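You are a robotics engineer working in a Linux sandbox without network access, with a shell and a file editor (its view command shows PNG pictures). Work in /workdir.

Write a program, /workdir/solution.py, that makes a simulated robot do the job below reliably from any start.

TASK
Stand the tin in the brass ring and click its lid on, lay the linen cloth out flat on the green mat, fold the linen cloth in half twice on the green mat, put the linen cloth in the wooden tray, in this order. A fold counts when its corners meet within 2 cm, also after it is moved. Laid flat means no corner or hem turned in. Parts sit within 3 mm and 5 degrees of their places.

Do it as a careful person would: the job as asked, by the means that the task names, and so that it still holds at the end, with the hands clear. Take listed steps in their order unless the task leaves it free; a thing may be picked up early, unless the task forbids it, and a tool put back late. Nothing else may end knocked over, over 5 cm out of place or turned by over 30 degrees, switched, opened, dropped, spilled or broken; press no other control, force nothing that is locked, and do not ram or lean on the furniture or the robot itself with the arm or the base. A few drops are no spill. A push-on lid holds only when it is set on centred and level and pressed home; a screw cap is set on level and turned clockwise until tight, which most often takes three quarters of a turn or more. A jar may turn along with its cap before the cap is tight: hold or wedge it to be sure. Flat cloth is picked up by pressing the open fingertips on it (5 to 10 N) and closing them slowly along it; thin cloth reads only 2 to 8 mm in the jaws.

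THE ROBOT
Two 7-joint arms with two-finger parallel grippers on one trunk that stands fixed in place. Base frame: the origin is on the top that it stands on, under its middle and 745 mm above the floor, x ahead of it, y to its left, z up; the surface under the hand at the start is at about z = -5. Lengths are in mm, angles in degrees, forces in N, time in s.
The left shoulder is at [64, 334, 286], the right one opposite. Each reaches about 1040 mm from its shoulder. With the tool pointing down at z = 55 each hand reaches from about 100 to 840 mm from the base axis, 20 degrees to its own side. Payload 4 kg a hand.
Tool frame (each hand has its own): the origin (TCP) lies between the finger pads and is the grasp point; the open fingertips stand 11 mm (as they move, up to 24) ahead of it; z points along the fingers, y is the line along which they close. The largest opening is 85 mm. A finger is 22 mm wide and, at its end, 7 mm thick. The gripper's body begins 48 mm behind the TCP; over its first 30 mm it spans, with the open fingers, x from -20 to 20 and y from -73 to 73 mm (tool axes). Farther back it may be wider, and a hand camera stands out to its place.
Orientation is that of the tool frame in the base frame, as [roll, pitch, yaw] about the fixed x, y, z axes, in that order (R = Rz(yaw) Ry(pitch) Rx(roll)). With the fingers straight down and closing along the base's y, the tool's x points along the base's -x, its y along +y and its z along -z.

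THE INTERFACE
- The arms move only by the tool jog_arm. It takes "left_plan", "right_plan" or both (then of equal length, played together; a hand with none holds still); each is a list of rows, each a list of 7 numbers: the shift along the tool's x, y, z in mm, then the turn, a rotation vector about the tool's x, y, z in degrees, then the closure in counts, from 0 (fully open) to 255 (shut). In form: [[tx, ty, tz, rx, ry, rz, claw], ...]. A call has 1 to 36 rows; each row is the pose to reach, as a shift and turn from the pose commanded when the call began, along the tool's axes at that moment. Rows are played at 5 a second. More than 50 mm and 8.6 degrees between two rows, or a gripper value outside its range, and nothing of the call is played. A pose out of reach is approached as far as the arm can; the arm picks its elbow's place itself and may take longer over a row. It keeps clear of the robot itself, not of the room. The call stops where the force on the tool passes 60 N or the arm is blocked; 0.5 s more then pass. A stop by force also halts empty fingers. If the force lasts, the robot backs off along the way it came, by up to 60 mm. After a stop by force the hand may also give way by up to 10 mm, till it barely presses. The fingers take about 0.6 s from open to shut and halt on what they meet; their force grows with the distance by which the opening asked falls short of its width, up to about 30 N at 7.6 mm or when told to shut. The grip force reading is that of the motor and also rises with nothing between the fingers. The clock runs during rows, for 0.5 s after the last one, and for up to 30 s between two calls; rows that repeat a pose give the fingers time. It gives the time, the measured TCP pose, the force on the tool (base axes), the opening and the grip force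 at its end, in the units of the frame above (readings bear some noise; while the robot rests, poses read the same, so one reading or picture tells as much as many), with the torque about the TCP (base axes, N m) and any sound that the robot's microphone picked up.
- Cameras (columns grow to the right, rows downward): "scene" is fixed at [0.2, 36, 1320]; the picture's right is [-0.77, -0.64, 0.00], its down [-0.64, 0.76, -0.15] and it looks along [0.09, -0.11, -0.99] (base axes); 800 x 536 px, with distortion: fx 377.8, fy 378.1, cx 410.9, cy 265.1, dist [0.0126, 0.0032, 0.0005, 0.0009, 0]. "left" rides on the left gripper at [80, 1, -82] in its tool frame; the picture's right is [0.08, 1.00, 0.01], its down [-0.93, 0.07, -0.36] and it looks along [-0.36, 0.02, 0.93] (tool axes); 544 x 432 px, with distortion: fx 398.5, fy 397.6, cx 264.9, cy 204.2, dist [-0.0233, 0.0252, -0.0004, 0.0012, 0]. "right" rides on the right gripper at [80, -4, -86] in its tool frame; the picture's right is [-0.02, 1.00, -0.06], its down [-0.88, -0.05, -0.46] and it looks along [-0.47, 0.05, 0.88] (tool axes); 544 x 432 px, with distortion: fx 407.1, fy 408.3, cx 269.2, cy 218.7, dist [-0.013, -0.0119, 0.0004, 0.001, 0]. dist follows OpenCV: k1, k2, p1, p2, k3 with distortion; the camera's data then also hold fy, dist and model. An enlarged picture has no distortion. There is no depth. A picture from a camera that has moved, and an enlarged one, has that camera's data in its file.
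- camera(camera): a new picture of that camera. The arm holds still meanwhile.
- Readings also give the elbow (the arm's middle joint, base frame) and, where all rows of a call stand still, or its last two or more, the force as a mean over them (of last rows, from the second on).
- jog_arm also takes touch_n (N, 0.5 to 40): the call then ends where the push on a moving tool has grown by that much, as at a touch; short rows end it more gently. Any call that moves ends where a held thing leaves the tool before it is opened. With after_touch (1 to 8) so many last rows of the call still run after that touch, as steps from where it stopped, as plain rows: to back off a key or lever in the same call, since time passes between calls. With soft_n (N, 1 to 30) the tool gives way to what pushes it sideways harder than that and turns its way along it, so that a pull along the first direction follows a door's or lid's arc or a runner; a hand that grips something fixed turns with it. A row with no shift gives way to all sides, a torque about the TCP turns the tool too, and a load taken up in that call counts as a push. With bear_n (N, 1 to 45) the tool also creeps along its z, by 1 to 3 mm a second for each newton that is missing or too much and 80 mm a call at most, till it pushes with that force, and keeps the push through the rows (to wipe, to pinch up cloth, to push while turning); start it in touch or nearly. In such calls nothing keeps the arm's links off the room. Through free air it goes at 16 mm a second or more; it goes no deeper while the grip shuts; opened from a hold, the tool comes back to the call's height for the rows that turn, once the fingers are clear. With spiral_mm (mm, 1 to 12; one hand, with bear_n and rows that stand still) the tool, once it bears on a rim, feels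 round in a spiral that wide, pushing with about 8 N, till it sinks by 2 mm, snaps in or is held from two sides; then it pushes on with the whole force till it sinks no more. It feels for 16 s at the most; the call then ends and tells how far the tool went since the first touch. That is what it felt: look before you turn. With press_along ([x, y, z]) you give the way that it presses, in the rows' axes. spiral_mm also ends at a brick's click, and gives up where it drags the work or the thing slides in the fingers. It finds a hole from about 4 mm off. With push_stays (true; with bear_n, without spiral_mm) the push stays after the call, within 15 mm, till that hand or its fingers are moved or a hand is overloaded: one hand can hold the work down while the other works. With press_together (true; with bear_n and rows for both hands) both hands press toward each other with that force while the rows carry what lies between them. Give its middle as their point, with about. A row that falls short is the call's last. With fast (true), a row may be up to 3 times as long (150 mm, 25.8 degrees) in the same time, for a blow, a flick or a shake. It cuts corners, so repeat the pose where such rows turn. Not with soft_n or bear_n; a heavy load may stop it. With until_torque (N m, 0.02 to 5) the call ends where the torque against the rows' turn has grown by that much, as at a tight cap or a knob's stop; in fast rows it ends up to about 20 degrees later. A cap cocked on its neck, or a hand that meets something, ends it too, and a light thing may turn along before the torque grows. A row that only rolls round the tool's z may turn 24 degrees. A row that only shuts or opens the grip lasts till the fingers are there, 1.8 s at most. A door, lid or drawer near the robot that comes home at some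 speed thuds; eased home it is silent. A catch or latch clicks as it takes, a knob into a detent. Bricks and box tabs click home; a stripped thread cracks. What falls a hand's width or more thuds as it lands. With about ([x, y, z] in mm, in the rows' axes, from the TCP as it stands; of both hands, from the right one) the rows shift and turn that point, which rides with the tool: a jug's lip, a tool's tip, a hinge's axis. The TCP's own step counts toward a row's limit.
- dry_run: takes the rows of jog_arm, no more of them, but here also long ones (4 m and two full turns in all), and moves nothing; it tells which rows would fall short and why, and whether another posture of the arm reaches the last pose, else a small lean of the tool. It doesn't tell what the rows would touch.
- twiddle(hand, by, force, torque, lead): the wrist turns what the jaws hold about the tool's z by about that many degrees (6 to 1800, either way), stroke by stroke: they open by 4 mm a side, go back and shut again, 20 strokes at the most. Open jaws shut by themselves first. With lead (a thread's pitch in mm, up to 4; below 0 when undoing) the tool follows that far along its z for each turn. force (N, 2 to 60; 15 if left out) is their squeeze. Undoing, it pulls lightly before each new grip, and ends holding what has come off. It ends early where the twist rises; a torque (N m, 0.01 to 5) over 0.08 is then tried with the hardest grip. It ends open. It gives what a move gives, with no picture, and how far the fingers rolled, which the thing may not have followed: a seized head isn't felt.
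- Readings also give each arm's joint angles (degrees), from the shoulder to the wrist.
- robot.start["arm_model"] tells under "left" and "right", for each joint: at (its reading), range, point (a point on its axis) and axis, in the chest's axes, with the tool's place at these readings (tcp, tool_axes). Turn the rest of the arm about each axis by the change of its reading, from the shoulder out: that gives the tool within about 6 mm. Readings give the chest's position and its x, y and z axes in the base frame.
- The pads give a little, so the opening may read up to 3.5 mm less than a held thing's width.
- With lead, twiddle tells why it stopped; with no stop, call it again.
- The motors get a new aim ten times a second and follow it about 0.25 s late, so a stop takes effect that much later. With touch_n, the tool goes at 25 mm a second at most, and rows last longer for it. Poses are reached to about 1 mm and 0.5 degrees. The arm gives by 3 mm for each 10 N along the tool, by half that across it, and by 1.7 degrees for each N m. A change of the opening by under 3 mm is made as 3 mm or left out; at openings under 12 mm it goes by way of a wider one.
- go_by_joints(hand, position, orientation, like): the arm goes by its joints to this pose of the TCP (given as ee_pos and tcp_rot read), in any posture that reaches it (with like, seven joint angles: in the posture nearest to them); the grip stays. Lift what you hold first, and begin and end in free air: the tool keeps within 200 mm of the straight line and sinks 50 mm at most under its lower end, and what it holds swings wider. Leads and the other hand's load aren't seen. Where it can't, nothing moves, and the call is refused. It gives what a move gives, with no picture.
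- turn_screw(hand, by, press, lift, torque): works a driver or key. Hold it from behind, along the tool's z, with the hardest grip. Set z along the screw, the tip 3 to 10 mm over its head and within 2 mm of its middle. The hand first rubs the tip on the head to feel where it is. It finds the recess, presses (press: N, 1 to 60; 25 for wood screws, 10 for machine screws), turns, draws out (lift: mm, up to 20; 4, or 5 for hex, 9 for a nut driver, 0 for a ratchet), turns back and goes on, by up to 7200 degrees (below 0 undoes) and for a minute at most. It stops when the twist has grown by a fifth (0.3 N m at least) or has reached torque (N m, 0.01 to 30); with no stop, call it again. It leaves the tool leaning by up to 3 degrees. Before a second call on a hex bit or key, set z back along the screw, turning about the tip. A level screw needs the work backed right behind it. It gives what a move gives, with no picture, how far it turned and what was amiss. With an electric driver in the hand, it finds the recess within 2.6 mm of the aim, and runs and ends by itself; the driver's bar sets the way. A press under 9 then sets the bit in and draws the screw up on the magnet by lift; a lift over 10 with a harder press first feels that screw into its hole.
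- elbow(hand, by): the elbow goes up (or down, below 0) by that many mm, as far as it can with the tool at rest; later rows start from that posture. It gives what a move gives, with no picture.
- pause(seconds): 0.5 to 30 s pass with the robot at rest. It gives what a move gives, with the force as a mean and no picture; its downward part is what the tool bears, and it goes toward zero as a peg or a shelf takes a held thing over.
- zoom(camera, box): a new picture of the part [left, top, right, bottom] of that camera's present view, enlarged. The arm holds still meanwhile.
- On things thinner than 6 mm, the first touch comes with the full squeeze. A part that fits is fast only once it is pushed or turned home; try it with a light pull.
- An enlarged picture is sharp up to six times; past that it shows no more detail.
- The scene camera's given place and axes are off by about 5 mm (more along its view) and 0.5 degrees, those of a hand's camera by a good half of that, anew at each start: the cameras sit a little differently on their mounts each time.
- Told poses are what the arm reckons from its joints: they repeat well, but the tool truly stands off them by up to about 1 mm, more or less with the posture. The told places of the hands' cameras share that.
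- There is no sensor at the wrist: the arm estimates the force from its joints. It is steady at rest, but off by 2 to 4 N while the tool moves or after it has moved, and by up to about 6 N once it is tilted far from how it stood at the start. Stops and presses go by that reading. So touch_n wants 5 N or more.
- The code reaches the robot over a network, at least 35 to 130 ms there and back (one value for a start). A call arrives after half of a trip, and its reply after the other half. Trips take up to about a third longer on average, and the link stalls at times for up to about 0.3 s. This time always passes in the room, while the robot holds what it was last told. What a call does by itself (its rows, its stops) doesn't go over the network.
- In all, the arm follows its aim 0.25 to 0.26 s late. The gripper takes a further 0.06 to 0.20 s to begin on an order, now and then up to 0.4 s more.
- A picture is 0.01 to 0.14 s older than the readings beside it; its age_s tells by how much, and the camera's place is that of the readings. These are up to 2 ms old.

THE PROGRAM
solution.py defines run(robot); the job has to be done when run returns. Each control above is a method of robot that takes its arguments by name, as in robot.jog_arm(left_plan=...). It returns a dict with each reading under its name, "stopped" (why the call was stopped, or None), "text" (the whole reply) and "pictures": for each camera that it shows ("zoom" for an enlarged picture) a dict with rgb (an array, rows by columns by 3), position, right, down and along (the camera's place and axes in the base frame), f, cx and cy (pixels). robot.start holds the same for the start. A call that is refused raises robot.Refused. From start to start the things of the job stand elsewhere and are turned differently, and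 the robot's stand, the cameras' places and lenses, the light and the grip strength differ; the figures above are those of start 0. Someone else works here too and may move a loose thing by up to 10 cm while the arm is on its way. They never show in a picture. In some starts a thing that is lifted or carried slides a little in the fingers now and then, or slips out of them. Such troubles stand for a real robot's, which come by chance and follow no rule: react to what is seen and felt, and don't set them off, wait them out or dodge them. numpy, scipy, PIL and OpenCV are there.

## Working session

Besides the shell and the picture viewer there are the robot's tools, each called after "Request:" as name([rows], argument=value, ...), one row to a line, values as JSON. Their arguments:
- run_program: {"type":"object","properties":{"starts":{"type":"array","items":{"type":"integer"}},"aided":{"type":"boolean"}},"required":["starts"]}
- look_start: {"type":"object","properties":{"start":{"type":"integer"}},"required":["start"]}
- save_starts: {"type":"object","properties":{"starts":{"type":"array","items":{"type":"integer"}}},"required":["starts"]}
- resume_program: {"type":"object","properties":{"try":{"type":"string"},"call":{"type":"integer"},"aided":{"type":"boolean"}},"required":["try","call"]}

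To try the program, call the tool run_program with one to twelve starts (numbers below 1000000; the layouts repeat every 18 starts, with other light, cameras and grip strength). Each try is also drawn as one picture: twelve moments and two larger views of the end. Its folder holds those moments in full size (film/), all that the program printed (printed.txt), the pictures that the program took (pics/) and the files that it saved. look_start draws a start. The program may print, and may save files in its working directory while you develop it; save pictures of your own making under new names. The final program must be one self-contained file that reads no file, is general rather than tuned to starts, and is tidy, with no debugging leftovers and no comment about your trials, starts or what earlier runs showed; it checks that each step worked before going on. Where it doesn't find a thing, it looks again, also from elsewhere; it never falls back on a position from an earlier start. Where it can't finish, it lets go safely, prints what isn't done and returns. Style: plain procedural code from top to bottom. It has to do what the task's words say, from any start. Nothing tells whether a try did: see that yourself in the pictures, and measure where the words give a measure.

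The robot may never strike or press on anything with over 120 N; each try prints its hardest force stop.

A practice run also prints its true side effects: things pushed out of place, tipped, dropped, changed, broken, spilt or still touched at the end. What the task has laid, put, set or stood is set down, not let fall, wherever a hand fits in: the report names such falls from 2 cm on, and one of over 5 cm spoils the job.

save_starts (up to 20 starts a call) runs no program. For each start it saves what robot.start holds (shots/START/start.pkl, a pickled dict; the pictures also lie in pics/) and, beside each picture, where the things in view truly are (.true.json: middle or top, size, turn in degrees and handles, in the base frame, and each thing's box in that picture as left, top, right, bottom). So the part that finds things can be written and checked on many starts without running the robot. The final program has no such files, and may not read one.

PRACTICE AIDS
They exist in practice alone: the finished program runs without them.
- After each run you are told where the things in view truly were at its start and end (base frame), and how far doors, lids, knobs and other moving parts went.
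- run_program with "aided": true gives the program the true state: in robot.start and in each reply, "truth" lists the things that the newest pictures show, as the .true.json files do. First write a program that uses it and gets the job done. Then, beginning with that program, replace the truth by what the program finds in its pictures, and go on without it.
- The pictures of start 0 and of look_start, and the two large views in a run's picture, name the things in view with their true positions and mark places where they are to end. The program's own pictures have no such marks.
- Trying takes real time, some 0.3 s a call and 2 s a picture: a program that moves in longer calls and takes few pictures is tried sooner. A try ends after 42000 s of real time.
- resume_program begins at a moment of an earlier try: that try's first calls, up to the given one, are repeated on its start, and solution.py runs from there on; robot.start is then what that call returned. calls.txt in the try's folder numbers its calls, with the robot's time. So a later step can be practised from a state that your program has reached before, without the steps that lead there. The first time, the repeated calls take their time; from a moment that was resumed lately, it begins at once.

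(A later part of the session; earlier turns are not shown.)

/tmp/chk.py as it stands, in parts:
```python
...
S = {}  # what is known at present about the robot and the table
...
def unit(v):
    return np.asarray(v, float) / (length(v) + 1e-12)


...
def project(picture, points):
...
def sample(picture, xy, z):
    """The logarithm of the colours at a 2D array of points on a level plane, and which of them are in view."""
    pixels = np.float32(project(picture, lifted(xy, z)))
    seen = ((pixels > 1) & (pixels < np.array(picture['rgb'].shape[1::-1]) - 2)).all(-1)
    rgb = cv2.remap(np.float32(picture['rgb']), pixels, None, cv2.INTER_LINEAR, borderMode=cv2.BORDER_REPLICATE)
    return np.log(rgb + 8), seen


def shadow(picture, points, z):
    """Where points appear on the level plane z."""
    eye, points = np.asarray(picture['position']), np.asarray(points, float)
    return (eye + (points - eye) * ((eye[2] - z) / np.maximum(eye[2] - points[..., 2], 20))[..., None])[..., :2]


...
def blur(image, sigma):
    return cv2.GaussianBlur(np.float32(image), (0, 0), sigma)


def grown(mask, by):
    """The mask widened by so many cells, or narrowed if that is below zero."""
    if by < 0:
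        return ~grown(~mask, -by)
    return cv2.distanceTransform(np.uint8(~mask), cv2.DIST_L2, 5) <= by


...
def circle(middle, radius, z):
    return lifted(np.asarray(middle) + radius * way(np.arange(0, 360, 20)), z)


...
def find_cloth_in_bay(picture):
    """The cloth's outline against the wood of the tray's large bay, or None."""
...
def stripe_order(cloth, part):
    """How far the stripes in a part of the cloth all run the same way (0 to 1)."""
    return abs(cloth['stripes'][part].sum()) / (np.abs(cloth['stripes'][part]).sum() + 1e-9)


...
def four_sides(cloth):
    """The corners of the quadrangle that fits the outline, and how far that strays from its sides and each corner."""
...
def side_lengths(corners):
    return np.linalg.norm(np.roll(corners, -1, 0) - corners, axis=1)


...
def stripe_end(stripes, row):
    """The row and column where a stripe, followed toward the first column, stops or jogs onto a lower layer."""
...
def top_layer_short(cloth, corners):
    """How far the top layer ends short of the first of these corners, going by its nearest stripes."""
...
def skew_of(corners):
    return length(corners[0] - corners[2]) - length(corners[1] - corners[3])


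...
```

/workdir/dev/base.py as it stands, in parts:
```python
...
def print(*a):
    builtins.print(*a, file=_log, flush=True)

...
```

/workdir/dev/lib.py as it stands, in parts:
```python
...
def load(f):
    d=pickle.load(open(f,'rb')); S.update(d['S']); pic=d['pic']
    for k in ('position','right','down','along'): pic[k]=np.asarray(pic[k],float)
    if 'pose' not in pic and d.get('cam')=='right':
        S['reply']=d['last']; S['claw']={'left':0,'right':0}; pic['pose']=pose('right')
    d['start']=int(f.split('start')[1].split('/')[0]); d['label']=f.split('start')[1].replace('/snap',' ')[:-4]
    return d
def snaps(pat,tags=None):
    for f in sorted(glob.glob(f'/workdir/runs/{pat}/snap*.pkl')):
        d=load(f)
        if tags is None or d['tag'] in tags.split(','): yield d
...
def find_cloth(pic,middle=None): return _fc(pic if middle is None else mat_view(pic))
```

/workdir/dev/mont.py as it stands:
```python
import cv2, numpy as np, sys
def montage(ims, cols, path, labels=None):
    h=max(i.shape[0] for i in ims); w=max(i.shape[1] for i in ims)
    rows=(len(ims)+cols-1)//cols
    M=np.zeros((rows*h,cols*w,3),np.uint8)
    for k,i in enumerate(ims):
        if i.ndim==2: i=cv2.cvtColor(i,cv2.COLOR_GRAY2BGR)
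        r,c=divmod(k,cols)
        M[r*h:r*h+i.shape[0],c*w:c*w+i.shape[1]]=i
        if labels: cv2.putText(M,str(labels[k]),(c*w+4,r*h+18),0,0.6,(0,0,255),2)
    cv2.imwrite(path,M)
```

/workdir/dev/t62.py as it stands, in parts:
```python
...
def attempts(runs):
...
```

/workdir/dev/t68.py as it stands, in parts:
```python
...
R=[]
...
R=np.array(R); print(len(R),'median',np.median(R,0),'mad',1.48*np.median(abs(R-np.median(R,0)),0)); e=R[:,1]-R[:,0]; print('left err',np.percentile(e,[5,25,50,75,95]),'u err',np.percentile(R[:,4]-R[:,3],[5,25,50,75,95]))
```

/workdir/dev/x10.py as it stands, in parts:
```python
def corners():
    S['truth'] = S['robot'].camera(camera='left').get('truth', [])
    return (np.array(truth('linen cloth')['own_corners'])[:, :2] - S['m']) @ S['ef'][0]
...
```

View /workdir/out/m1.png

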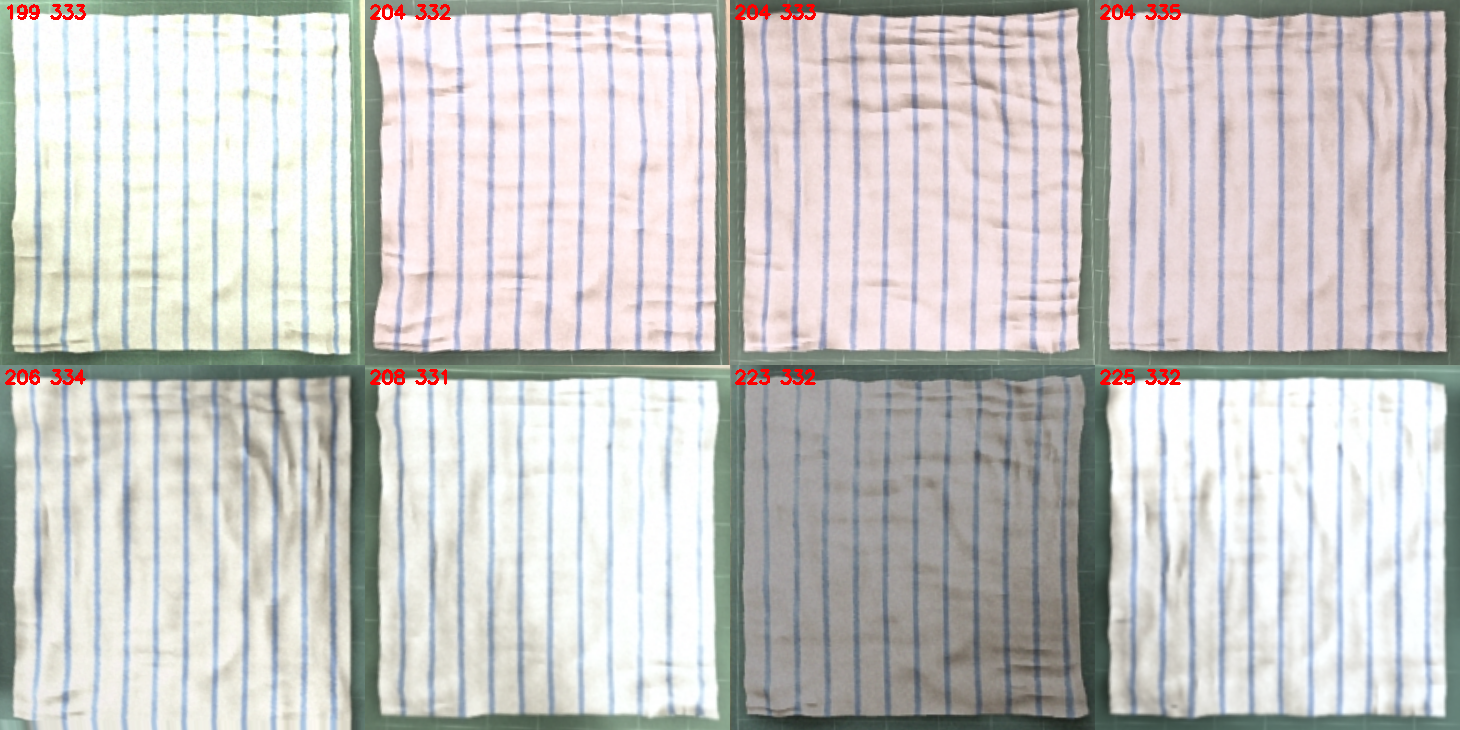

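```bash
cd /workdir/dev; cat > t78.py <<'E'
from lib import *
import lib
from t62 import attempts
os.environ['QUIET']='1'
out=[]; keep=[]
def lg(*a):
    if a[:2]==('NOTE','stripes'): keep.append(a[2:])
lib.log=lg
for a in attempts(['063','078','079','087','090','100','101','104']):
    s=a['stages']
    if len(s)<2: continue
    P=s[0]['P']; o=np.argsort(P[:,1]); R,F=o[:2],o[2:]; R=R[np.argsort(P[R,2])]; F=F[np.argsort(-P[F,2])]; order=np.r_[R,F]
    for k,kind in ((1,'f2'),(a.get('tray',99),'tray')):
        if len(s)<=k: continue
        x=s[k]; d=load(f"/workdir/runs/{a['run']}_start{a['st']}/snap{x['snap']:02d}.pkl")
        cloth=find_cloth(d['pic'],0) if kind=='f2' else find_cloth_in_bay(d['pic'])
        if cloth is None: continue
        c,w,b=four_sides(cloth); j=np.argmax(c@(S['u']+(S['v'] if kind=='tray' else -S['v']))); c=np.roll(c,-j,0); b=np.roll(b,-j)
        ex=side_lengths(c)-S['side']/2
        t=[t for t in d['last']['truth'] if t['name']=='linen cloth']
        if not t: continue
        P=np.array(t[0]['own_corners'])[order]; g2=np.linalg.norm((P[:,None]-P)[...,:2],axis=-1).max(); g3=np.linalg.norm(P[:,None]-P,axis=-1).max()
        sides=np.array([unit(c[i]-c[0]) for i in (1,3)]); ab=np.c_[(P[:,:2]-c[0])@np.linalg.inv(sides),P[:,2]-S['z0']]
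        so=stripe_order(cloth,grown(cloth['mask'],-10))/S.get('stripe order',.85) if kind=='f2' else 1
        gt=s[-1]['G'] if 'tray' in a and len(s)>a['tray'] else -1
        keep.clear(); short=top_layer_short(cloth,c)
        out.append(dict(kind=kind,run=a['run'],snap=x['snap'],flatsnap=a['snap'],f1snap=s[0]['snap'],order=order,st=a['st'],ex=ex,w=w,b=b,short=short,stripes=keep[0] if keep else None,g2=g2,g3=g3,gt=gt,so=so,skew=skew_of(c),ab=ab,side=S['side'],flat=a['flat'][0],c=c))
pickle.dump(out,open('f3.pkl','wb'))
E
python3 t78.py; cat > t79.py <<'E'
import pickle,numpy as np
D=pickle.load(open('f3.pkl','rb'))
for kind,al in (('f2',7.5),('tray',10.5)):
    X=[d for d in D if d['kind']==kind and d['so']>.65]
    for d in X: d['o']=max(-d['ex'].min()-2,d['ex'].max(),d['w']+2,d['b'].max()+1); d['sc']=max(d['o']-al,d['short']-13.5)
    X.sort(key=lambda d:d['sc'])
    print(kind,len(X)); print(' '.join('%.1f:%d%s'%(d['sc'],round(d['g3']),'>%d'%d['gt'] if kind=='f2' and d['gt']>0 else '') for d in X))
    for d in X:
        if d['sc']<2 and d['g3']>17: print(d['run'],d['st'],d['snap'],'sc %.1f G %.0f'%(d['sc'],d['g3']),'ex',d['ex'].round().astype(int),'w%.0f'%d['w'],d['b'].round().astype(int),'ab',d['ab'].round().astype(int).tolist(),np.round(d['stripes'][0][0]),d['stripes'][1])
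E
python3 t79.py | sed 's/, / /g'
```

```text
f2 122
-3.5:12>12 -3.5:7>7 -3.5:6>6 -3.3:11>7 -3.3:7>7 -3.2:9>14 -3.1:12>10 -3.1:16>16 -3.1:18>13 -3.1:6>5 -3.0:24>22 -2.8:11>7 -2.8:12>10 -2.7:11>10 -2.6:10>11 -2.5:12>10 -2.5:14>53 -2.4:13>19 -2.4:10>9 -2.3:12>9 -2.2:10>12 -2.2:18>16 -2.2:17>12 -2.2:13>11 -2.1:11>17 -2.1:13>11 -2.1:25>22 -1.9:16>14 -1.9:15>11 -1.9:16>14 -1.9:14>15 -1.9:23>110 -1.8:9>8 -1.8:9>11 -1.7:19>16 -1.6:15>11 -1.6:10>9 -1.6:19>13 -1.5:18>14 -1.5:15>13 -1.4:10>8 -1.4:19>19 -1.3:28>22 -1.3:9>8 -1.2:17>13 -1.2:22>21 -1.1:8>9 -1.1:19>15 -1.0:20>17 -1.0:14>10 -1.0:17>14 -1.0:14>14 -0.9:16>15 -0.9:32>31 -0.8:22>22 -0.8:11>11 -0.7:15>18 -0.6:25>19 -0.6:27 -0.4:13>9 -0.4:13>13 -0.3:16>10 -0.2:19>19 -0.2:16>11 -0.2:17>53 -0.1:14>12 -0.1:9>8 -0.1:15>13 -0.1:20>18 -0.0:18>17 0.2:26 0.3:20 0.4:17 0.5:34>28 0.5:24 0.5:22 0.7:18 0.8:17 0.9:17 0.9:12 0.9:16>13 1.0:27 1.0:13 1.0:17 1.1:38 1.1:13 1.4:14 1.9:10 2.0:30 2.0:28 2.3:28 2.3:13 2.4:15 2.4:14 2.5:13 2.7:24 2.7:26 3.0:24>20 3.3:26 3.6:18 3.8:21 3.9:19 4.0:23 4.3:17 4.4:22 4.9:20 5.0:42>249 5.2:19 5.4:21 6.5:17 6.8:27 6.8:23 6.9:29 7.0:30 7.4:19 7.5:23 8.0:26 8.0:27>31 14.1:16 14.6:19 15.1:25 15.7:33
078 145 83 sc -3.1 G 18 ex [-3 -6  4  4] w2 [2 1 3 3] ab [[0 11 1] [1 14 2] [14 3 5] [4 0 4]] 15.0 [0. 0. 5.]
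079 182 52 sc -3.0 G 24 ex [ 0  1  3 -2] w3 [2 0 3 1] ab [[10 2 1] [4 4 1] [3 2 6] [10 6 24]] 18.0 [0. 0. 0.]
079 188 55 sc -2.2 G 18 ex [-1  1  3  3] w2 [3 0 4 4] ab [[7 4 5] [2 5 5] [1 4 8] [9 15 18]] 27.0 [7. 8. 8.]
087 209 37 sc -2.1 G 25 ex [0 4 4 5] w2 [2 1 4 3] ab [[4 0 4] [4 8 2] [1 4 7] [8 19 21]] 24.0 [8. 7. 6.]
101 246 80 sc -1.9 G 23 ex [-3 -1  3  4] w2 [5 2 3 3] ab [[3 5 1] [1 22 2] [10 0 3] [6 22 10]] 35.0 [4. 3. 0.]
087 208 49 sc -1.7 G 19 ex [-5 -5  6  4] w3 [ 3 -2  4  5] ab [[2 4 1] [-2 6 3] [2 5 10] [15 11 12]] 26.0 [0. 3. 0.]
078 168 76 sc -1.6 G 19 ex [1 0 2 5] w2 [5 2 3 5] ab [[9 18 1] [2 13 3] [6 4 1] [18 3 3]] 33.0 [0. 2. 4.]
101 250 43 sc -1.5 G 18 ex [1 2 1 1] w3 [2 0 5 3] ab [[10 3 3] [0 8 5] [3 5 15] [0 17 9]] 15.0 [11. 12. 10.]
090 202 57 sc -1.4 G 19 ex [-1 -3  4  2] w3 [ 3 -1  4  5] ab [[11 0 1] [2 4 9] [5 4 9] [8 18 8]] 26.0 [12. 12.  9.]
100 228 45 sc -1.3 G 28 ex [3 0 4 3] w2 [5 3 3 5] ab [[9 1 0] [9 3 1] [4 5 3] [11 14 25]] 31.0 [5. 6. 5.]
100 232 52 sc -1.2 G 17 ex [-1  5  5  3] w4 [3 5 5 5] ab [[3 12 3] [4 3 4] [3 5 10] [11 5 16]] 32.0 [1. 1. 4.]
104 268 65 sc -1.2 G 22 ex [-4 -3  2 -3] w4 [2 1 3 5] ab [[5 -1 0] [4 5 4] [9 -4 2] [9 18 5]] 32.0 [10.  6.  4.]
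101 238 55 sc -1.1 G 19 ex [-2  2  5  4] w3 [2 0 5 3] ab [[9 4 1] [0 8 5] [5 5 12] [3 17 14]] 18.0 [10.  8.  9.]
078 179 38 sc -1.0 G 20 ex [-7 -4  5  6] w4 [5 3 3 3] ab [[5 19 1] [2 13 5] [7 2 5] [15 3 9]] 34.0 [ 2.  7. 41.]
087 199 80 sc -1.0 G 17 ex [1 0 1 4] w3 [5 6 3 3] ab [[8 5 0] [3 11 0] [9 12 10] [7 6 16]] 22.0 [9. 8. 0.]
087 206 54 sc -0.9 G 32 ex [-1 -4  3  1] w5 [4 0 4 5] ab [[3 3 1] [26 25 1] [4 3 2] [17 3 5]] 16.0 [11.  0.  0.]
078 172 80 sc -0.8 G 22 ex [-3  4  5  4] w5 [ 2 -1  4  4] ab [[11 15 6] [3 22 5] [3 0 3] [5 9 9]] 26.0 [1. 0. 4.]
087 198 60 sc -0.6 G 25 ex [ 4  7  4 -1] w4 [1 2 5 3] ab [[7 5 2] [7 1 6] [3 7 18] [21 11 21]] 20.0 [0. 4. 2.]
101 239 80 sc -0.6 G 27 ex [4 0 7 5] w5 [2 3 4 3] ab [[10 2 0] [12 6 3] [4 8 18] [0 22 16]] 33.0 [0. 4. 4.]
078 167 100 sc -0.2 G 19 ex [3 5 5 2] w5 [5 5 3 4] ab [[9 12 0] [4 19 2] [7 0 4] [6 7 11]] 27.0 [4. 3. 0.]
079 183 43 sc -0.2 G 17 ex [-6  1  2 -2] w5 [5 1 3 3] ab [[8 -2 0] [7 1 1] [0 11 8] [7 11 8]] 34.0 [0. 2. 3.]
087 207 73 sc -0.1 G 20 ex [2 5 6 0] w5 [0 2 6 5] ab [[1 3 0] [17 5 0] [0 2 9] [11 15 10]] 25.0 [9. 0. 5.]
078 174 35 sc -0.0 G 18 ex [-1  4  7  5] w2 [1 1 4 2] ab [[4 19 1] [0 15 7] [1 4 7] [5 3 8]] 20.0 [0. 0. 0.]
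078 172 49 sc 0.2 G 26 ex [-3  8  7  1] w3 [-1  3  5  2] ab [[8 17 1] [-1 25 1] [3 2 4] [2 6 18]] 18.0 [0. 3. 0.]
078 167 36 sc 0.3 G 20 ex [1 8 4 5] w3 [1 3 5 4] ab [[13 15 0] [1 21 1] [0 1 4] [3 8 8]] 19.0 [4. 0. 3.]
090 217 59 sc 0.5 G 34 ex [-9  0  3  2] w2 [2 1 4 4] ab [[4 5 0] [1 7 0] [1 -1 2] [26 14 22]] 28.0 [16. 11.  0.]
079 193 62 sc 0.5 G 24 ex [-4 -4  3  0] w6 [6 4 3 6] ab [[9 19 1] [3 16 7] [10 3 8] [24 4 10]] 24.0 [ 4.  7. 11.]
104 266 36 sc 0.5 G 22 ex [4 1 2 4] w2 [2 0 5 4] ab [[13 1 1] [3 13 0] [0 4 5] [0 19 7]] 17.0 [15. 13. 14.]
104 257 55 sc 0.7 G 18 ex [-3  1  8  8] w4 [2 0 3 6] ab [[4 8 0] [0 7 2] [3 5 13] [12 13 15]] 33.0 [7. 3. 4.]
104 260 66 sc 0.8 G 17 ex [ 0  2  8 -2] w3 [1 1 3 0] ab [[7 4 0] [12 4 8] [0 11 12] [1 5 16]] 19.0 [0. 0. 0.]
087 199 38 sc 1.0 G 27 ex [-1  4  5  1] w6 [4 1 3 1] ab [[-1 7 0] [-3 8 1] [23 11 5] [6 6 4]] 20.0 [7. 4. 0.]
100 231 168 sc 1.0 G 17 ex [4 6 1 1] w7 [2 7 4 4] ab [[18 -1 5] [8 2 6] [2 3 8] [12 2 11]] 29.0 [2. 7. 7.]
078 145 69 sc 1.1 G 38 ex [ 0 -7  3  4] w7 [1 7 1 5] ab [[3 15 1] [26 28 1] [2 -1 1] [13 12 5]] 26.0 [7. 5. 5.]
tray 75
-6.5:7 -6.4:9 -6.4:13 -6.2:10 -6.2:22 -6.2:7 -6.2:11 -6.1:7 -6.1:11 -6.1:11 -6.0:5 -6.0:11 -6.0:10 -6.0:11 -6.0:7 -5.9:12 -5.8:10 -5.8:17 -5.7:13 -5.7:14 -5.6:10 -5.5:9 -5.5:13 -5.4:22 -5.4:14 -5.4:19 -5.4:15 -5.3:16 -5.3:8 -5.1:19 -5.1:14 -5.1:13 -5.0:28 -5.0:13 -4.7:6 -4.5:8 -4.4:22 -4.3:8 -4.3:18 -4.3:12 -4.2:15 -4.1:22 -3.9:14 -3.8:9 -3.4:8 -3.4:31 -3.3:11 -3.2:11 -3.2:14 -3.1:10 -3.0:11 -3.0:18 -2.9:9 -2.6:16 -2.6:14 -2.6:9 -2.6:16 -2.6:21 -2.2:12 -2.0:12 -1.9:199 -1.8:15 -1.2:13 -1.2:13 -0.1:19 0.5:20 1.4:17 4.1:19 5.9:17 6.1:53 6.5:31 9.5:249 11.1:10 14.7:53 81.9:110
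079 182 55 sc -6.2 G 22 ex [-2  0 -1 -2] w2 [2 0 2 1] ab [[6 2 7] [2 4 7] [3 1 13] [9 6 28]] 18.0 [5. 0. 0.]
087 209 42 sc -5.4 G 22 ex [-1  0  4  4] w2 [ 1 -1  3  2] ab [[2 -1 9] [3 4 8] [1 2 10] [6 15 22]] 22.0 [8. 7. 5.]
078 167 103 sc -5.4 G 19 ex [ 0  2 -5 -1] w3 [3 2 3 0] ab [[3 12 6] [1 17 8] [3 -1 9] [2 6 16]] 24.0 [3. 2. 1.]
087 198 65 sc -5.1 G 19 ex [ 1  4 -3  0] w3 [2 1 4 2] ab [[3 3 10] [5 1 16] [4 4 20] [16 7 23]] 19.0 [0. 4. 1.]
090 217 63 sc -5.0 G 28 ex [-5 -1 -3  0] w3 [0 1 2 3] ab [[3 4 6] [-1 4 8] [2 -3 8] [16 11 28]] 24.0 [13.  4.  0.]
078 172 83 sc -4.4 G 22 ex [-1  5 -3  5] w4 [3 1 3 2] ab [[8 21 9] [3 23 10] [0 1 10] [3 10 13]] 29.0 [0. 0. 0.]
087 207 78 sc -4.3 G 18 ex [ 2  2 -2 -3] w4 [2 1 3 0] ab [[0 1 7] [13 3 6] [1 0 16] [9 14 15]] 24.0 [0. 0. 0.]
100 228 49 sc -4.1 G 22 ex [ 0 -1 -5 -4] w4 [5 1 3 0] ab [[4 2 6] [4 2 9] [4 1 10] [8 11 26]] 32.0 [3. 3. 2.]
087 206 59 sc -3.4 G 31 ex [-4 -2 -4 -5] w5 [-1  1  3  4] ab [[2 -1 7] [19 23 7] [1 -1 9] [15 2 12]] 16.0 [10.  0.  9.]
090 213 69 sc -3.0 G 18 ex [-3  0 -7 -4] w3 [3 2 3 4] ab [[1 5 7] [-3 5 8] [5 0 7] [5 17 14]] 35.0 [0. 0. 0.]
104 268 69 sc -2.6 G 21 ex [-4 -4 -3 -5] w3 [2 1 2 1] ab [[2 0 6] [0 4 8] [6 -3 7] [7 17 11]] 31.0 [10.  6.  3.]
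063 161 43 sc -1.9 G 199 ex [  4   0 -11  -2] w4 [5 4 3 4] ab [[13 3 7] [7 5 7] [2 7 21] [100 174 10]] 22.0 [2. 0. 0.]
101 237 45 sc -0.1 G 19 ex [ -3  -1 -12   0] w3 [ 2  1  2 -1] ab [[2 1 6] [0 2 7] [3 -2 7] [3 16 10]] 37.0 [0. 1. 1.]
079 186 43 sc 0.5 G 20 ex [-3  0 -5 -2] w3 [ 1 -1  3  0] ab [[4 0 8] [1 1 16] [4 3 17] [1 16 19]] 16.0 [14. 14. 15.]
104 268 52 sc 1.4 G 17 ex [-6 -2 -3  0] w3 [ 4 -1  2  3] ab [[6 6 6] [0 8 6] [5 0 7] [2 17 9]] 39.0 [0. 0. 0.]
```

```bash
cd /workdir/dev; cat > t80.py <<'E'
import glob,re,numpy as np,sys
rows=[]
for r in sys.argv[1:]:
  for f in sorted(glob.glob(f'/workdir/runs/{r}_start*/log.txt')):
    st=int(f.split('start')[1].split('/')[0]); L=open(f).read().split('\n'); last=None; cur=None
    for l in L:
        if l.startswith('  snap'): snap=int(l.split()[1])
        if l.startswith('smooth'): cur=dict(st=st,ends=[eval(x) for x in re.findall(r'\[.*?\]',l)],before=last,F={},snap=snap,caught=None)
        if l.startswith(('square','pull','span','MISHAP')): cur=None
        if cur and l.startswith('NOTE caught'): cur['caught']=int(l.split()[2])
        if cur and l.startswith('slid'):
            a=[eval(x) for x in re.findall(r'\[.*?\]',l)]; cur['F'][l.split()[1]]=(a[1],a[0])
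        if l.startswith('CLOTH'):
            last=(float(l.split()[1]),np.array(eval(l[l.index('[['):])))
            if cur and cur['F']:
                P0,P1=cur['before'][1],last[1]; k=[np.argmin(np.linalg.norm(P0[:,:2]-e,axis=1)) for e in cur['ends']]
                d=np.linalg.norm((P1-P0)[:,:2],axis=1); hs=list(cur['F'])
                g=np.linalg.norm((P1[k[0]]-P1[k[1]])[:2])-np.linalg.norm((P0[k[0]]-P0[k[1]])[:2])
                rows.append((cur['caught'],st,cur['snap'],g,d[k[1]],last[0]-cur['before'][0],hs[0],cur['F'][hs[0]][0],np.hypot(*cur['F'][hs[0]][1][4:6]),np.linalg.norm((P0[k[0]]-P0[k[1]])[:2]))); cur=None
c=sorted([r for r in rows if r[0] is not None]); n=[r for r in rows if r[0] is None]
for r in c[::2]: print(r[0],r[1],r[2],'gain %.0f held %.0f d%.2f'%r[3:6],r[6],r[7],'lean %.0f len %.0f'%r[8:])
for X in (c,n): print(len(X),'gain',np.mean([r[3] for r in X]),'held moved',np.percentile([r[4] for r in X],[50,90,100]),'d',np.mean([r[5] for r in X]),'Fz',np.percentile([r[7][2] for r in X],[10,50,90]))
E
python3 t80.py 104; grep -h -B2 -A2 refused ../runs/104*/log.txt | cut -c1-210
```

```text
1 266 30 gain 7 held 1 d0.00 l [1.2, -2.6, 1.3] lean 3 len 323
3 1003 78 gain 14 held 4 d0.00 l [0.8, 0.6, 3.3] lean 8 len 313
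24 266 27 gain 6 held 11 d0.00 r [0.0, -0.2, -0.9] lean 16 len 321
28 263 37 gain 1 held 4 d-0.01 l [-0.7, 0.0, 1.4] lean 0 len 323
39 257 42 gain 14 held 2 d0.00 l [-0.7, -1.5, 0.8] lean 0 len 317
39 1002 43 gain 5 held 11 d-0.02 r [-1.4, -0.5, 3.4] lean 8 len 313
40 253 35 gain 1 held 4 d0.00 r [0.4, 1.3, 5.5] lean 8 len 300
46 262 75 gain 2 held 10 d0.00 l [0.6, 0.0, 1.4] lean 0 len 328
53 265 34 gain 11 held 81 d-0.01 r [0.7, 0.7, 1.7] lean 0 len 298
57 263 30 gain 1 held 3 d-0.02 l [0.7, 0.2, 0.7] lean 0 len 325
59 265 44 gain 10 held 2 d0.00 r [2.0, 0.7, 0.9] lean 21 len 318
66 266 72 gain -2 held 4 d-0.01 r [1.1, -0.7, -1.0] lean 0 len 326
69 263 28 gain -1 held 9 d0.01 r [-1.2, 0.0, -1.1] lean 9 len 298
74 253 61 gain 2 held 0 d-0.01 l [1.4, 1.1, -0.3] lean 0 len 322
78 1003 62 gain 0 held 3 d-0.01 r [-3.3, -0.2, 0.7] lean 12 len 326
81 1002 40 gain 17 held 11 d0.01 r [-1.1, 0.3, 1.9] lean 21 len 297
84 1003 90 gain 6 held 5 d-0.01 r [-2.7, -1.1, 2.0] lean 21 len 319
86 1002 47 gain -6 held 31 d-0.02 l [0.3, -0.9, -0.5] lean 8 len 316
92 262 36 gain 9 held 11 d0.00 l [-0.2, -0.6, 2.3] lean 0 len 319
94 253 101 gain 0 held 1 d0.00 l [1.8, 0.7, 1.1] lean 0 len 332
96 253 65 gain 7 held 2 d-0.01 r [-0.5, -0.7, 1.0] lean 9 len 297
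98 1002 41 gain 7 held 1 d-0.01 r [-1.6, 1.4, -0.3] lean 0 len 310
101 271 33 gain 3 held 2 d0.00 r [0.5, 0.8, -0.1] lean 9 len 319
45 gain 4.6843027625574845 held moved [ 4.47213595 13.89244399 81.39410298] d -0.004444444444444446 Fz [-0.42  1.3   3.36]
120 gain 9.82590583464476 held moved [ 3.16227766  9.21954446 75.15317691] d 0.0040833333333333294 Fz [-0.91  0.9   3.6 ]
   seen [321.0, 307.0, 330.0, 330.0] skew -30 -39 wavy 15.1 blunt 9.6 hidden 2 [[150, -46], [153, -371], [-173, -358], [-182, -30]]
smooth [153, -371] [-173, -358]
   refused left [123.0, -249.0, 135.0, 218.0, 1.0, -9.0, 0.0] it found no way there; nothing moved
slid l t 1007.8 rt 2832 call 377 [50.5, -162.3, 18.7, 217.7, 1.0, -9.1, 255.0] F [-0.3, -1.0, 0.1] w 0.0 27.5 J [93, 42, 2, 107, -1, 21, -129]
slid r t 1007.8 rt 2832 call 377 [260.2, -406.9, 18.7, 127.8, -8.4, 2.9, 255.0] F [-2.8, 2.0, 24.7] w 0.0 28.5 J [-20, 33, 1, 141, -1, 14, -30]
--
   seen [321.0, 154.0, 339.0, 151.0] skew 4 10 wavy 8.1 blunt 11.0 hidden 103 [[54, -64], [70, -384], [-96, -400], [-113, -70]]
pair 1.48 0.51 [74, -383] [-101, -73] 0.5 0.22 -60.58 -60.0 0.0
   refused left [116.0, -226.0, 137.0, 124.0, 7.0, -10.0, 0.0] it found no way there; nothing moved
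down l t 1250.0 rt 2916 call 475 [116.7, -225.7, 23.5, 124.1, 6.8, -9.9, 129.0] F [0.7, 0.9, 3.3] w 42.0 0.0 J [83, 48, -7, 94, 24, 30, -51]
down r t 1250.0 rt 2916 call 475 [409.4, -192.2, 22.6, 183.8, -0.1, -0.1, 129.0] F [-1.3, -0.3, 2.7] w 42.0 0.3 J [22, 37, 0, 120, 0, 23, -17]
--
   seen [379.0, 165.0, 205.0, 224.0] skew -3 21 wavy 46.3 blunt 39.8 hidden 106 [[128, 3], [93, -386], [-114, -312], [-136, -59]]
pair 0.51 0.01 [109, -304] [-131, -180] 0.01 0.0 -27.44 0.0 0.0
   refused left [161.0, -106.0, 129.0, 161.0, 0.0, 0.0, 0.0] it found no way there; nothing moved
down l t 1617.2 rt 4123 call 627 [161.7, -106.3, 16.6, 161.4, -0.1, 0.0, 129.0] F [0.1, -0.9, 1.0] w 41.9 0.3 J [66, 44, -17, 106, 21, 33, -77]
down r t 1617.2 rt 4123 call 627 [386.3, -136.1, 17.3, 161.5, -0.0, -0.1, 129.0] F [-0.6, 1.1, 2.5] w 41.9 0.3 J [31, 38, 1, 119, -1, 23, -48]
--
slid r t 709.0 rt 1792 call 270 [365.7, 34.4, 17.2, 309.7, 0.3, -0.0, 255.0] F [-0.6, -0.4, 0.7] w 0.0 30.1 J [48, 45, -3, 100, 5, 35, 76]
slid l t 709.0 rt 1792 call 270 [109.8, -146.1, 18.3, 130.1, 0.7, -8.9, 255.0] F [0.3, 5.0, 15.4] w 0.0 32.3 J [83, 42, -1, 110, 1, 20, -35]
   refused left [450.0, 400.0, 230.0, 130.0, 0.0, 0.0, 0.0] it found no way there; nothing moved
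   ! 714.1 {'stopped': 'stopped in row 12 (right hand): the force on the tool passed its limit at 79 N (the readings are from after the stop) (hand on the other arm); the commanded pose is now the measured one'
   ! 718.1 {'stops so far': '1, the hardest at 79 N'}
--
slid r t 577.6 rt 1330 call 220 [322.3, -5.1, 23.9, 303.3, 0.0, 0.0, 255.0] F [2.0, 0.4, 3.3] w 0.0 15.5 J [49, 40, -3, 112, 4, 28, 69]
slid l t 577.6 rt 1330 call 220 [84.3, -99.1, 23.5, 123.1, -0.3, 0.1, 255.0] F [-0.5, 1.1, 0.7] w 0.0 16.7 J [85, 41, -2, 109, 2, 30, -31]
   refused left [450.0, 400.0, 230.0, 123.0, 0.0, 0.0, 0.0] it found no way there; nothing moved
   ! 582.9 {'stopped': 'stopped in row 10 (right hand): the force on the tool passed its limit at 72 N (the readings are from after the stop) (hand on the other arm); the commanded pose is now the measured one'
   ! 587.8 {'stops so far': '1, the hardest at 72 N'}
--
   ! 1109.0 {'stops so far': '1, the hardest at 72 N'}
FOLD2 {'left': 0, 'right': 14}
   refused left [450.0, 400.0, 230.0, 120.0, 0.0, 0.0, 0.0] it found no way there; nothing moved
   ! 1113.7 {'stops so far': '1, the hardest at 72 N'}
   ! 1118.5 {'stops so far': '1, the hardest at 72 N'}
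```

```bash
cd /workdir/dev; cat > t81.py <<'E'
import os; os.environ['QUIET']='1'
from lib import *
ims=[];labs=[]
for d in list(snaps('104_*','slant'))[:16]:
    t=[t for t in d['last']['truth'] if t['name']=='linen cloth']
    P=np.array(t[0]['own_corners']); px=project(d['pic'],P); c=px.mean(0).astype(int)
    im=np.pad(d['pic']['rgb'][...,::-1],((100,100),(100,100),(0,0)))[c[1]+40:c[1]+160,c[0]+40:c[0]+160]
    im=cv2.resize(im,None,fx=3,fy=3,interpolation=cv2.INTER_CUBIC)
    for p in (px-c+60.5)*3: cv2.circle(im,tuple(p.astype(int)),2,(0,0,255),-1)
    ims.append(im); labs.append(d['label']+' G%.0f'%np.linalg.norm(P[:,None]-P,axis=-1).max())
montage(ims,4,'/workdir/out/m1.png',labs)
E
python3 t81.py; python3 t63.py 100 101 | head -1;  python3 t63.py 104 | head -1
```

```text
271 strokes; held corner moved >8: 25 >25: 7
163 strokes; held corner moved >8: 33 >25: 1
```

View /workdir/out/m1.png

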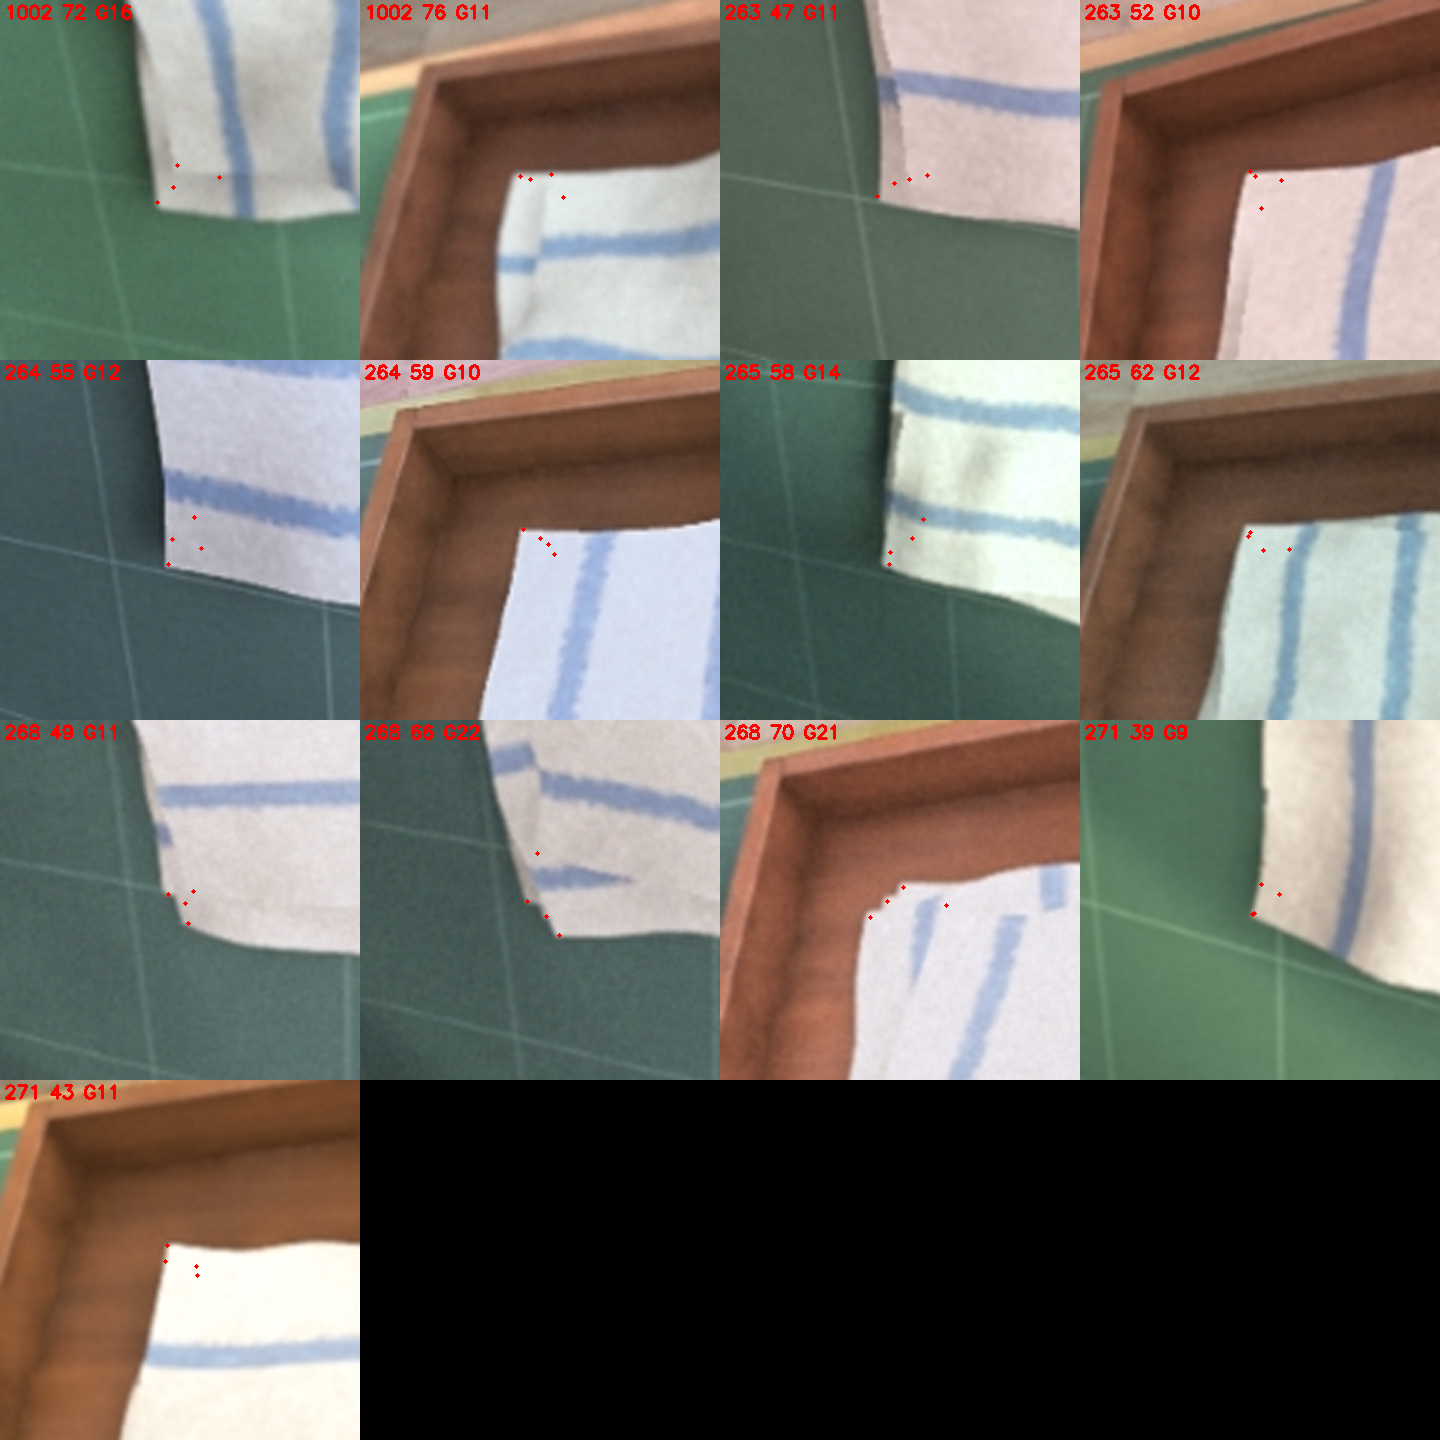

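```bash
cd /workdir/dev; cat > t82.py <<'E'
from lib import *
os.environ['QUIET']='1'
D=pickle.load(open('f3.pkl','rb'))
def stripe_ends(cloth, corners):
    sides, ticks = np.array([unit(corners[k] - corners[0]) for k in (1, 3)]), np.arange(125.)
    colour, _ = sample(cloth['picture'], corners[0] + np.stack(np.meshgrid(ticks, ticks), -1) @ sides, cloth['z'])
    blue = blur(colour[..., 2] - 1.5 * colour[..., 0], 1)
    e=lambda image: np.abs(np.diff(image[20:, 20:], axis=0)).sum()
    tr=e(blue.T)>e(blue); blue=blue.T if tr else blue
    stripes = ndimage.white_tophat(blue, (13, 1))
    profile, spacing = stripes[:, 46:54].mean(1), S['side'] / 11.6
    rows = 8 + find_peaks(profile[8:], height=.3 * np.percentile(profile[12:], 96), distance=15)[0][:3]
    if len(rows) < 2: return None,None,tr,stripes
    rows, ends = np.transpose([stripe_end(stripes, row) for row in rows])
    return rows,ends,tr,stripes
cache={}
for x in D:
    base=f"/workdir/runs/{x['run']}_start{x['st']}/snap%02d.pkl"
    key=base%x['flatsnap']
    if key not in cache:
        d=load(key); cloth=find_cloth(d['pic'],0); c=four_sides(cloth)[0]; c=np.roll(c,-np.argmax(c@(S['u']+S['v'])),0)
        P=np.array([t for t in d['last']['truth'] if t['name']=='linen cloth'][0]['own_corners'])
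        ms=[]
        for k in range(4):
            r=stripe_ends(cloth,np.roll(c,-k,0))[0]; ms.append(-1 if r is None else r[0])
        cache[key]=(int(np.argmin(np.linalg.norm(P[:,:2]-c[0],axis=1))),ms)
    x['idx'],x['ms']=cache[key]
    d=load(base%x['snap']); cloth=find_cloth(d['pic'],0) if x['kind']=='f2' else find_cloth_in_bay(d['pic'])
    x['rows'],x['ends'],x['tr'],x['img']=stripe_ends(cloth,x['c'])
    P=np.array([t for t in d['last']['truth'] if t['name']=='linen cloth'][0]['own_corners']); c=x['c']
    sides=np.array([unit(c[i]-c[0]) for i in (1,3)]); top=(shadow(d['pic'],P[x['idx']],cloth['z'])-c[0])@np.linalg.inv(sides)
    x['top']=np.r_[top[::-1] if x['tr'] else top,P[x['idx'],2]-S['z0']]
pickle.dump(D,open('f4.pkl','wb'))
E
python3 t82.py; cat > t83.py <<'E'
import pickle,numpy as np
D=pickle.load(open('f4.pkl','rb'))
X=[d for d in D if d['kind']=='f2']
print('idx==top',np.mean([d['idx']==d['order'][3] for d in X]))
for grp in ((0,3),(1,2)):
    M=np.array([d['ms'] for d in X if d['idx'] in grp]); print(grp,len(M),np.percentile(M[:,0],[0,5,25,50,75,95,100]).round(1),np.percentile(M[:,0]-M[:,2],[0,5,25,50,75,95,100]).round(1))
    Y=[d for d in D if d['idx'] in grp and d['rows'] is not None and d['g3']<35]
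    print(' row-true',np.percentile([d['rows'][0]-d['top'][1] for d in Y],[0,5,25,50,75,95,100]).round(1))
    for n,f in (('e0',lambda e:e[0]),('mean2',lambda e:e[:2].mean()),('cur',lambda e:max(np.median(e)-1,e[:2].mean()))):
        print(' end-true',n,np.percentile([f(d['ends'])-d['top'][0] for d in Y],[0,5,25,50,75,95,100]).round(1))
E
python3 t83.py
```

```text
Traceback (most recent call last):
  File "/workdir/dev/t82.py", line 25, in <module>
    r=stripe_ends(cloth,np.roll(c,-k,0))[0]; ms.append(-1 if r is None else r[0])
      ~~~~~~~~~~~^^^^^^^^^^^^^^^^^^^^^^^
  File "/workdir/dev/t82.py", line 11, in stripe_ends
    profile, spacing = stripes[:, 46:54].mean(1), S['side'] / 11.6
                                                  ~^^^^^^^^
KeyError: 'side'
Traceback (most recent call last):
  File "/workdir/dev/t83.py", line 2, in <module>
    D=pickle.load(open('f4.pkl','rb'))
                  ~~~~^^^^^^^^^^^^^^^
FileNotFoundError: [Errno 2] No such file or directory: 'f4.pkl'
```

```bash
cd /workdir/dev; sed -i "s/profile, spacing = stripes\[:, 46:54\].mean(1), S\['side'\] \/ 11.6/profile = stripes[:, 46:54].mean(1)/" t82.py; python3 t82.py; python3 t83.py
```

```text
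Traceback (most recent call last):
  File "/workdir/dev/t82.py", line 21, in <module>
    d=load(key); cloth=find_cloth(d['pic'],0); c=four_sides(cloth)[0]; c=np.roll(c,-np.argmax(c@(S['u']+S['v'])),0)
                                                 ~~~~~~~~~~^^^^^^^
  File "/workdir/src/d_clothsee.py", line 134, in four_sides
    edge = cloth['edge']
           ~~~~~^^^^^^^^
TypeError: 'NoneType' object is not subscriptable
Traceback (most recent call last):
  File "/workdir/dev/t83.py", line 2, in <module>
    D=pickle.load(open('f4.pkl','rb'))
                  ~~~~^^^^^^^^^^^^^^^
FileNotFoundError: [Errno 2] No such file or directory: 'f4.pkl'
```

```bash
cd /workdir/dev; python3 - <<'E'
s=open('t82.py').read()
s=s.replace("d=load(key); cloth=find_cloth(d['pic'],0); c=four","d=load(key); cloth=find_cloth(d['pic'],0)\n        if cloth is None: print('none',key); continue\n        c=four")
s=s.replace("pickle.dump(D,","pickle.dump([x for x in D if 'top' in x],")
open('t82.py','w').write(s)
E
python3 t82.py; python3 t83.py
```

```text
none /workdir/runs/090_start211/snap88.pkl
none /workdir/runs/090_start216/snap45.pkl
none /workdir/runs/090_start217/snap57.pkl
none /workdir/runs/090_start217/snap57.pkl
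idx==top 0.9333333333333333
(0, 3) 61 [18.  19.  20.7 23.1 24.8 34.4 48.5] [-24.7 -10.5   4.3   7.5   9.6  14.5  34.8]
 row-true [-2.1 18.8 20.4 21.6 22.6 24.  25.5]
 end-true e0 [-18.7  -7.8  -3.7  -1.9  -0.8   1.9   3. ]
 end-true mean2 [-17.3 -10.8  -4.4  -2.   -0.6   2.9   4.9]
 end-true cur [-17.3  -9.7  -4.4  -2.   -0.6   2.9   6. ]
(1, 2) 59 [11.6 13.1 15.4 16.3 18.2 21.3 53.6] [-38.4 -11.1  -7.   -3.9  -0.7   7.4  31.6]
 row-true [ 5.  13.2 15.1 16.1 17.  18.6 43.1]
 end-true e0 [-17.5 -12.6  -4.   -1.7   0.    3.   26.1]
 end-true mean2 [-15.5 -11.9  -4.7  -2.   -0.4   4.2  13. ]
 end-true cur [-15.5 -11.9  -4.4  -1.9  -0.4   4.8  13. ]
```

```bash
cd /workdir/dev; cat > t84.py <<'E'
import pickle,numpy as np
D=pickle.load(open('f4.pkl','rb'))
for kind,al in (('f2',9),('tray',10.5)):
    X=[d for d in D if d['kind']==kind and d['so']>.65 and d['rows'] is not None]
    for d in X:
        d['o']=max(-d['ex'].min()-2,d['ex'].max(),d['w']+2,d['b'].max()+1)
        r,e=d['rows'],d['ends']; m=np.clip(d['ms'][0],16,22)
        d['new']=np.hypot(max(np.median(e)-1,e[:2].mean(),e[0]-2),max(r[0]-m,0))
        d['new19']=np.hypot(max(np.median(e)-1,e[:2].mean(),e[0]-2),max(r[0]-19,0))
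        ab=d['ab']; d['tg']=np.linalg.norm(ab-ab[3],axis=1).max(); d['tg2']=np.linalg.norm((ab-ab[3])[:,:2],axis=1).max()
    X=[d for d in X if d['o']<=al]
    for key in ('short','new19','new'):
        X.sort(key=lambda d:d[key]); Y=[d for d in X if d['g3']<35]
        print(kind,key,len(X),'corr',np.corrcoef([d[key] for d in Y],[d['g3'] for d in Y])[0,1].round(2),np.corrcoef([d[key] for d in Y],[d['tg2'] for d in Y])[0,1].round(2))
        print('  ',' '.join('%.0f:%d%s'%(d[key],round(d['g3']),'*' if d['gt']>20 else '') for d in X))
E
python3 t84.py
```

```text
f2 short 93 corr 0.45 0.61
   0:24* 0:14 0:17 1:6 1:16 1:10 1:12 1:14 1:7 1:9 1:16 2:26 2:17 2:12 2:20 2:25 2:14 2:22* 2:12 2:13 2:10 2:9 3:15 3:12 3:18 3:11 3:7 3:13 3:9 3:9 4:10 4:11 4:18 4:10 4:14* 4:15 4:19 4:19 5:20 5:16 5:13 5:10 6:16 6:12 6:24 6:38 7:9 7:8 7:27 7:15 8:13 8:14 8:18 8:17 8:32* 8:17 8:13 8:15 9:17 9:16 9:25* 9:11 9:12 9:28* 9:6 9:19 9:19 9:11 10:27 10:11 10:13 10:18 10:17* 11:13 11:17 11:23* 12:18 12:22* 12:15 12:16 12:20 12:19 13:14 14:22 14:17 14:16 16:24 17:21 19:42* 20:29 22:27* 28:16 29:33
f2 new19 93 corr 0.36 0.56
   0:24* 0:17 0:12 0:18 0:13 0:14 1:18 2:26 2:17 2:20 2:42* 2:7 2:25 3:10 3:11 3:10 3:16 4:13 4:14 4:12 5:10 5:15 5:7 5:6 6:14* 6:27 6:9 6:9 6:16 7:11 7:14 7:22* 7:12 7:12 7:19 7:10 7:15 8:13 8:24 8:13 8:9 8:9 8:10 8:19 9:12 9:6 9:25* 9:17 9:8 9:12 9:32* 9:19 9:16 9:38 9:20 9:16 10:16 10:16 11:18 11:15 12:18 12:9 12:17 12:11 12:14 12:15 13:13 13:28* 13:17 14:19 14:22 14:13 14:27 14:19 14:11 14:11 14:15 15:13 15:18 15:17* 16:22* 16:17 16:23* 16:24 17:20 17:16 17:14 17:21 19:17 22:27* 25:29 32:16 34:33
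f2 new 93 corr 0.42 0.62
   0:24* 0:12 0:18 0:13 0:7 1:18 2:10 2:26 2:14 2:42* 2:7 3:17 3:10 3:11 3:9 3:20 3:14 4:14* 4:22* 4:12 4:10 4:15 4:13 4:11 5:17 5:25 5:10 5:13 5:9 5:6 5:10 6:27 6:6 6:24 6:16 7:15 7:19 7:12 7:8 7:12 8:13 8:19 8:20 8:25* 8:9 8:12 9:9 9:18 9:16 9:32* 9:19 9:15 9:16 10:16 10:11 10:17 10:15 10:16 10:12 10:14 10:17 10:28* 10:9 11:16 11:17 11:11 12:18 12:13 12:17* 12:38 12:11 12:13 13:13 13:15 14:14 14:20 14:16 14:22 14:19 14:19 15:27 15:17 16:18 16:14 17:24 17:21 17:22* 17:23* 18:17 22:27* 25:29 32:16 35:33
tray short 69 corr 0.4 0.57
   0:11 0:10 0:18 0:5 1:10 1:199* 1:15 1:9 2:10 2:8 2:14 2:13 2:7 2:19 2:7 2:22* 2:9 2:12 3:11 3:17 3:19 3:13 3:8 4:7 4:9 4:8 4:11 4:11 4:9 5:13 5:13 5:22* 5:8 5:14 5:16 5:7 6:13 6:11 6:10 6:9 6:12 6:11 6:14 7:6 7:10 7:16 8:11 8:14 8:13 8:31* 8:22* 8:15 8:14 8:22* 8:14 9:11 9:12 9:16 9:12 11:18 11:21* 12:15 12:13 13:19 14:20 15:17 20:53* 20:31* 25:10
tray new19 69 corr 0.37 0.57
   0:10 2:19 2:13 2:11 2:7 3:17 3:199* 3:9 3:9 3:22* 3:12 4:7 5:11 5:13 5:7 5:8 5:5 5:18 5:14 6:19 6:10 6:15 6:10 6:7 6:8 6:9 6:14 7:11 7:10 7:14 7:13 7:6 7:9 8:11 8:15 8:9 8:14 8:31* 8:14 8:22* 8:8 8:13 8:11 8:14 9:8 9:12 9:13 10:13 10:16 10:22* 10:16 10:13 11:11 11:11 11:12 12:10 12:16 13:11 13:22* 14:12 14:20 15:21* 16:18 16:15 18:19 20:17 20:53* 25:31* 29:10
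tray new 69 corr 0.38 0.59
   0:10 0:7 1:11 2:11 2:18 2:7 3:17 3:9 3:22* 3:15 3:19 3:9 4:7 4:7 4:11 5:13 5:19 5:9 5:8 5:9 5:5 5:6 5:8 6:11 6:8 6:199* 6:12 6:9 6:10 6:14 7:13 7:13 7:22* 7:14 7:13 7:14 8:13 8:15 8:22* 8:10 8:11 8:31* 8:14 8:11 8:12 8:10 8:14 9:8 9:10 9:12 9:16 10:14 10:13 10:22* 10:11 10:16 11:11 11:13 12:16 13:18 13:12 14:15 14:20 15:19 16:21* 17:53* 17:17 25:31* 32:10
```

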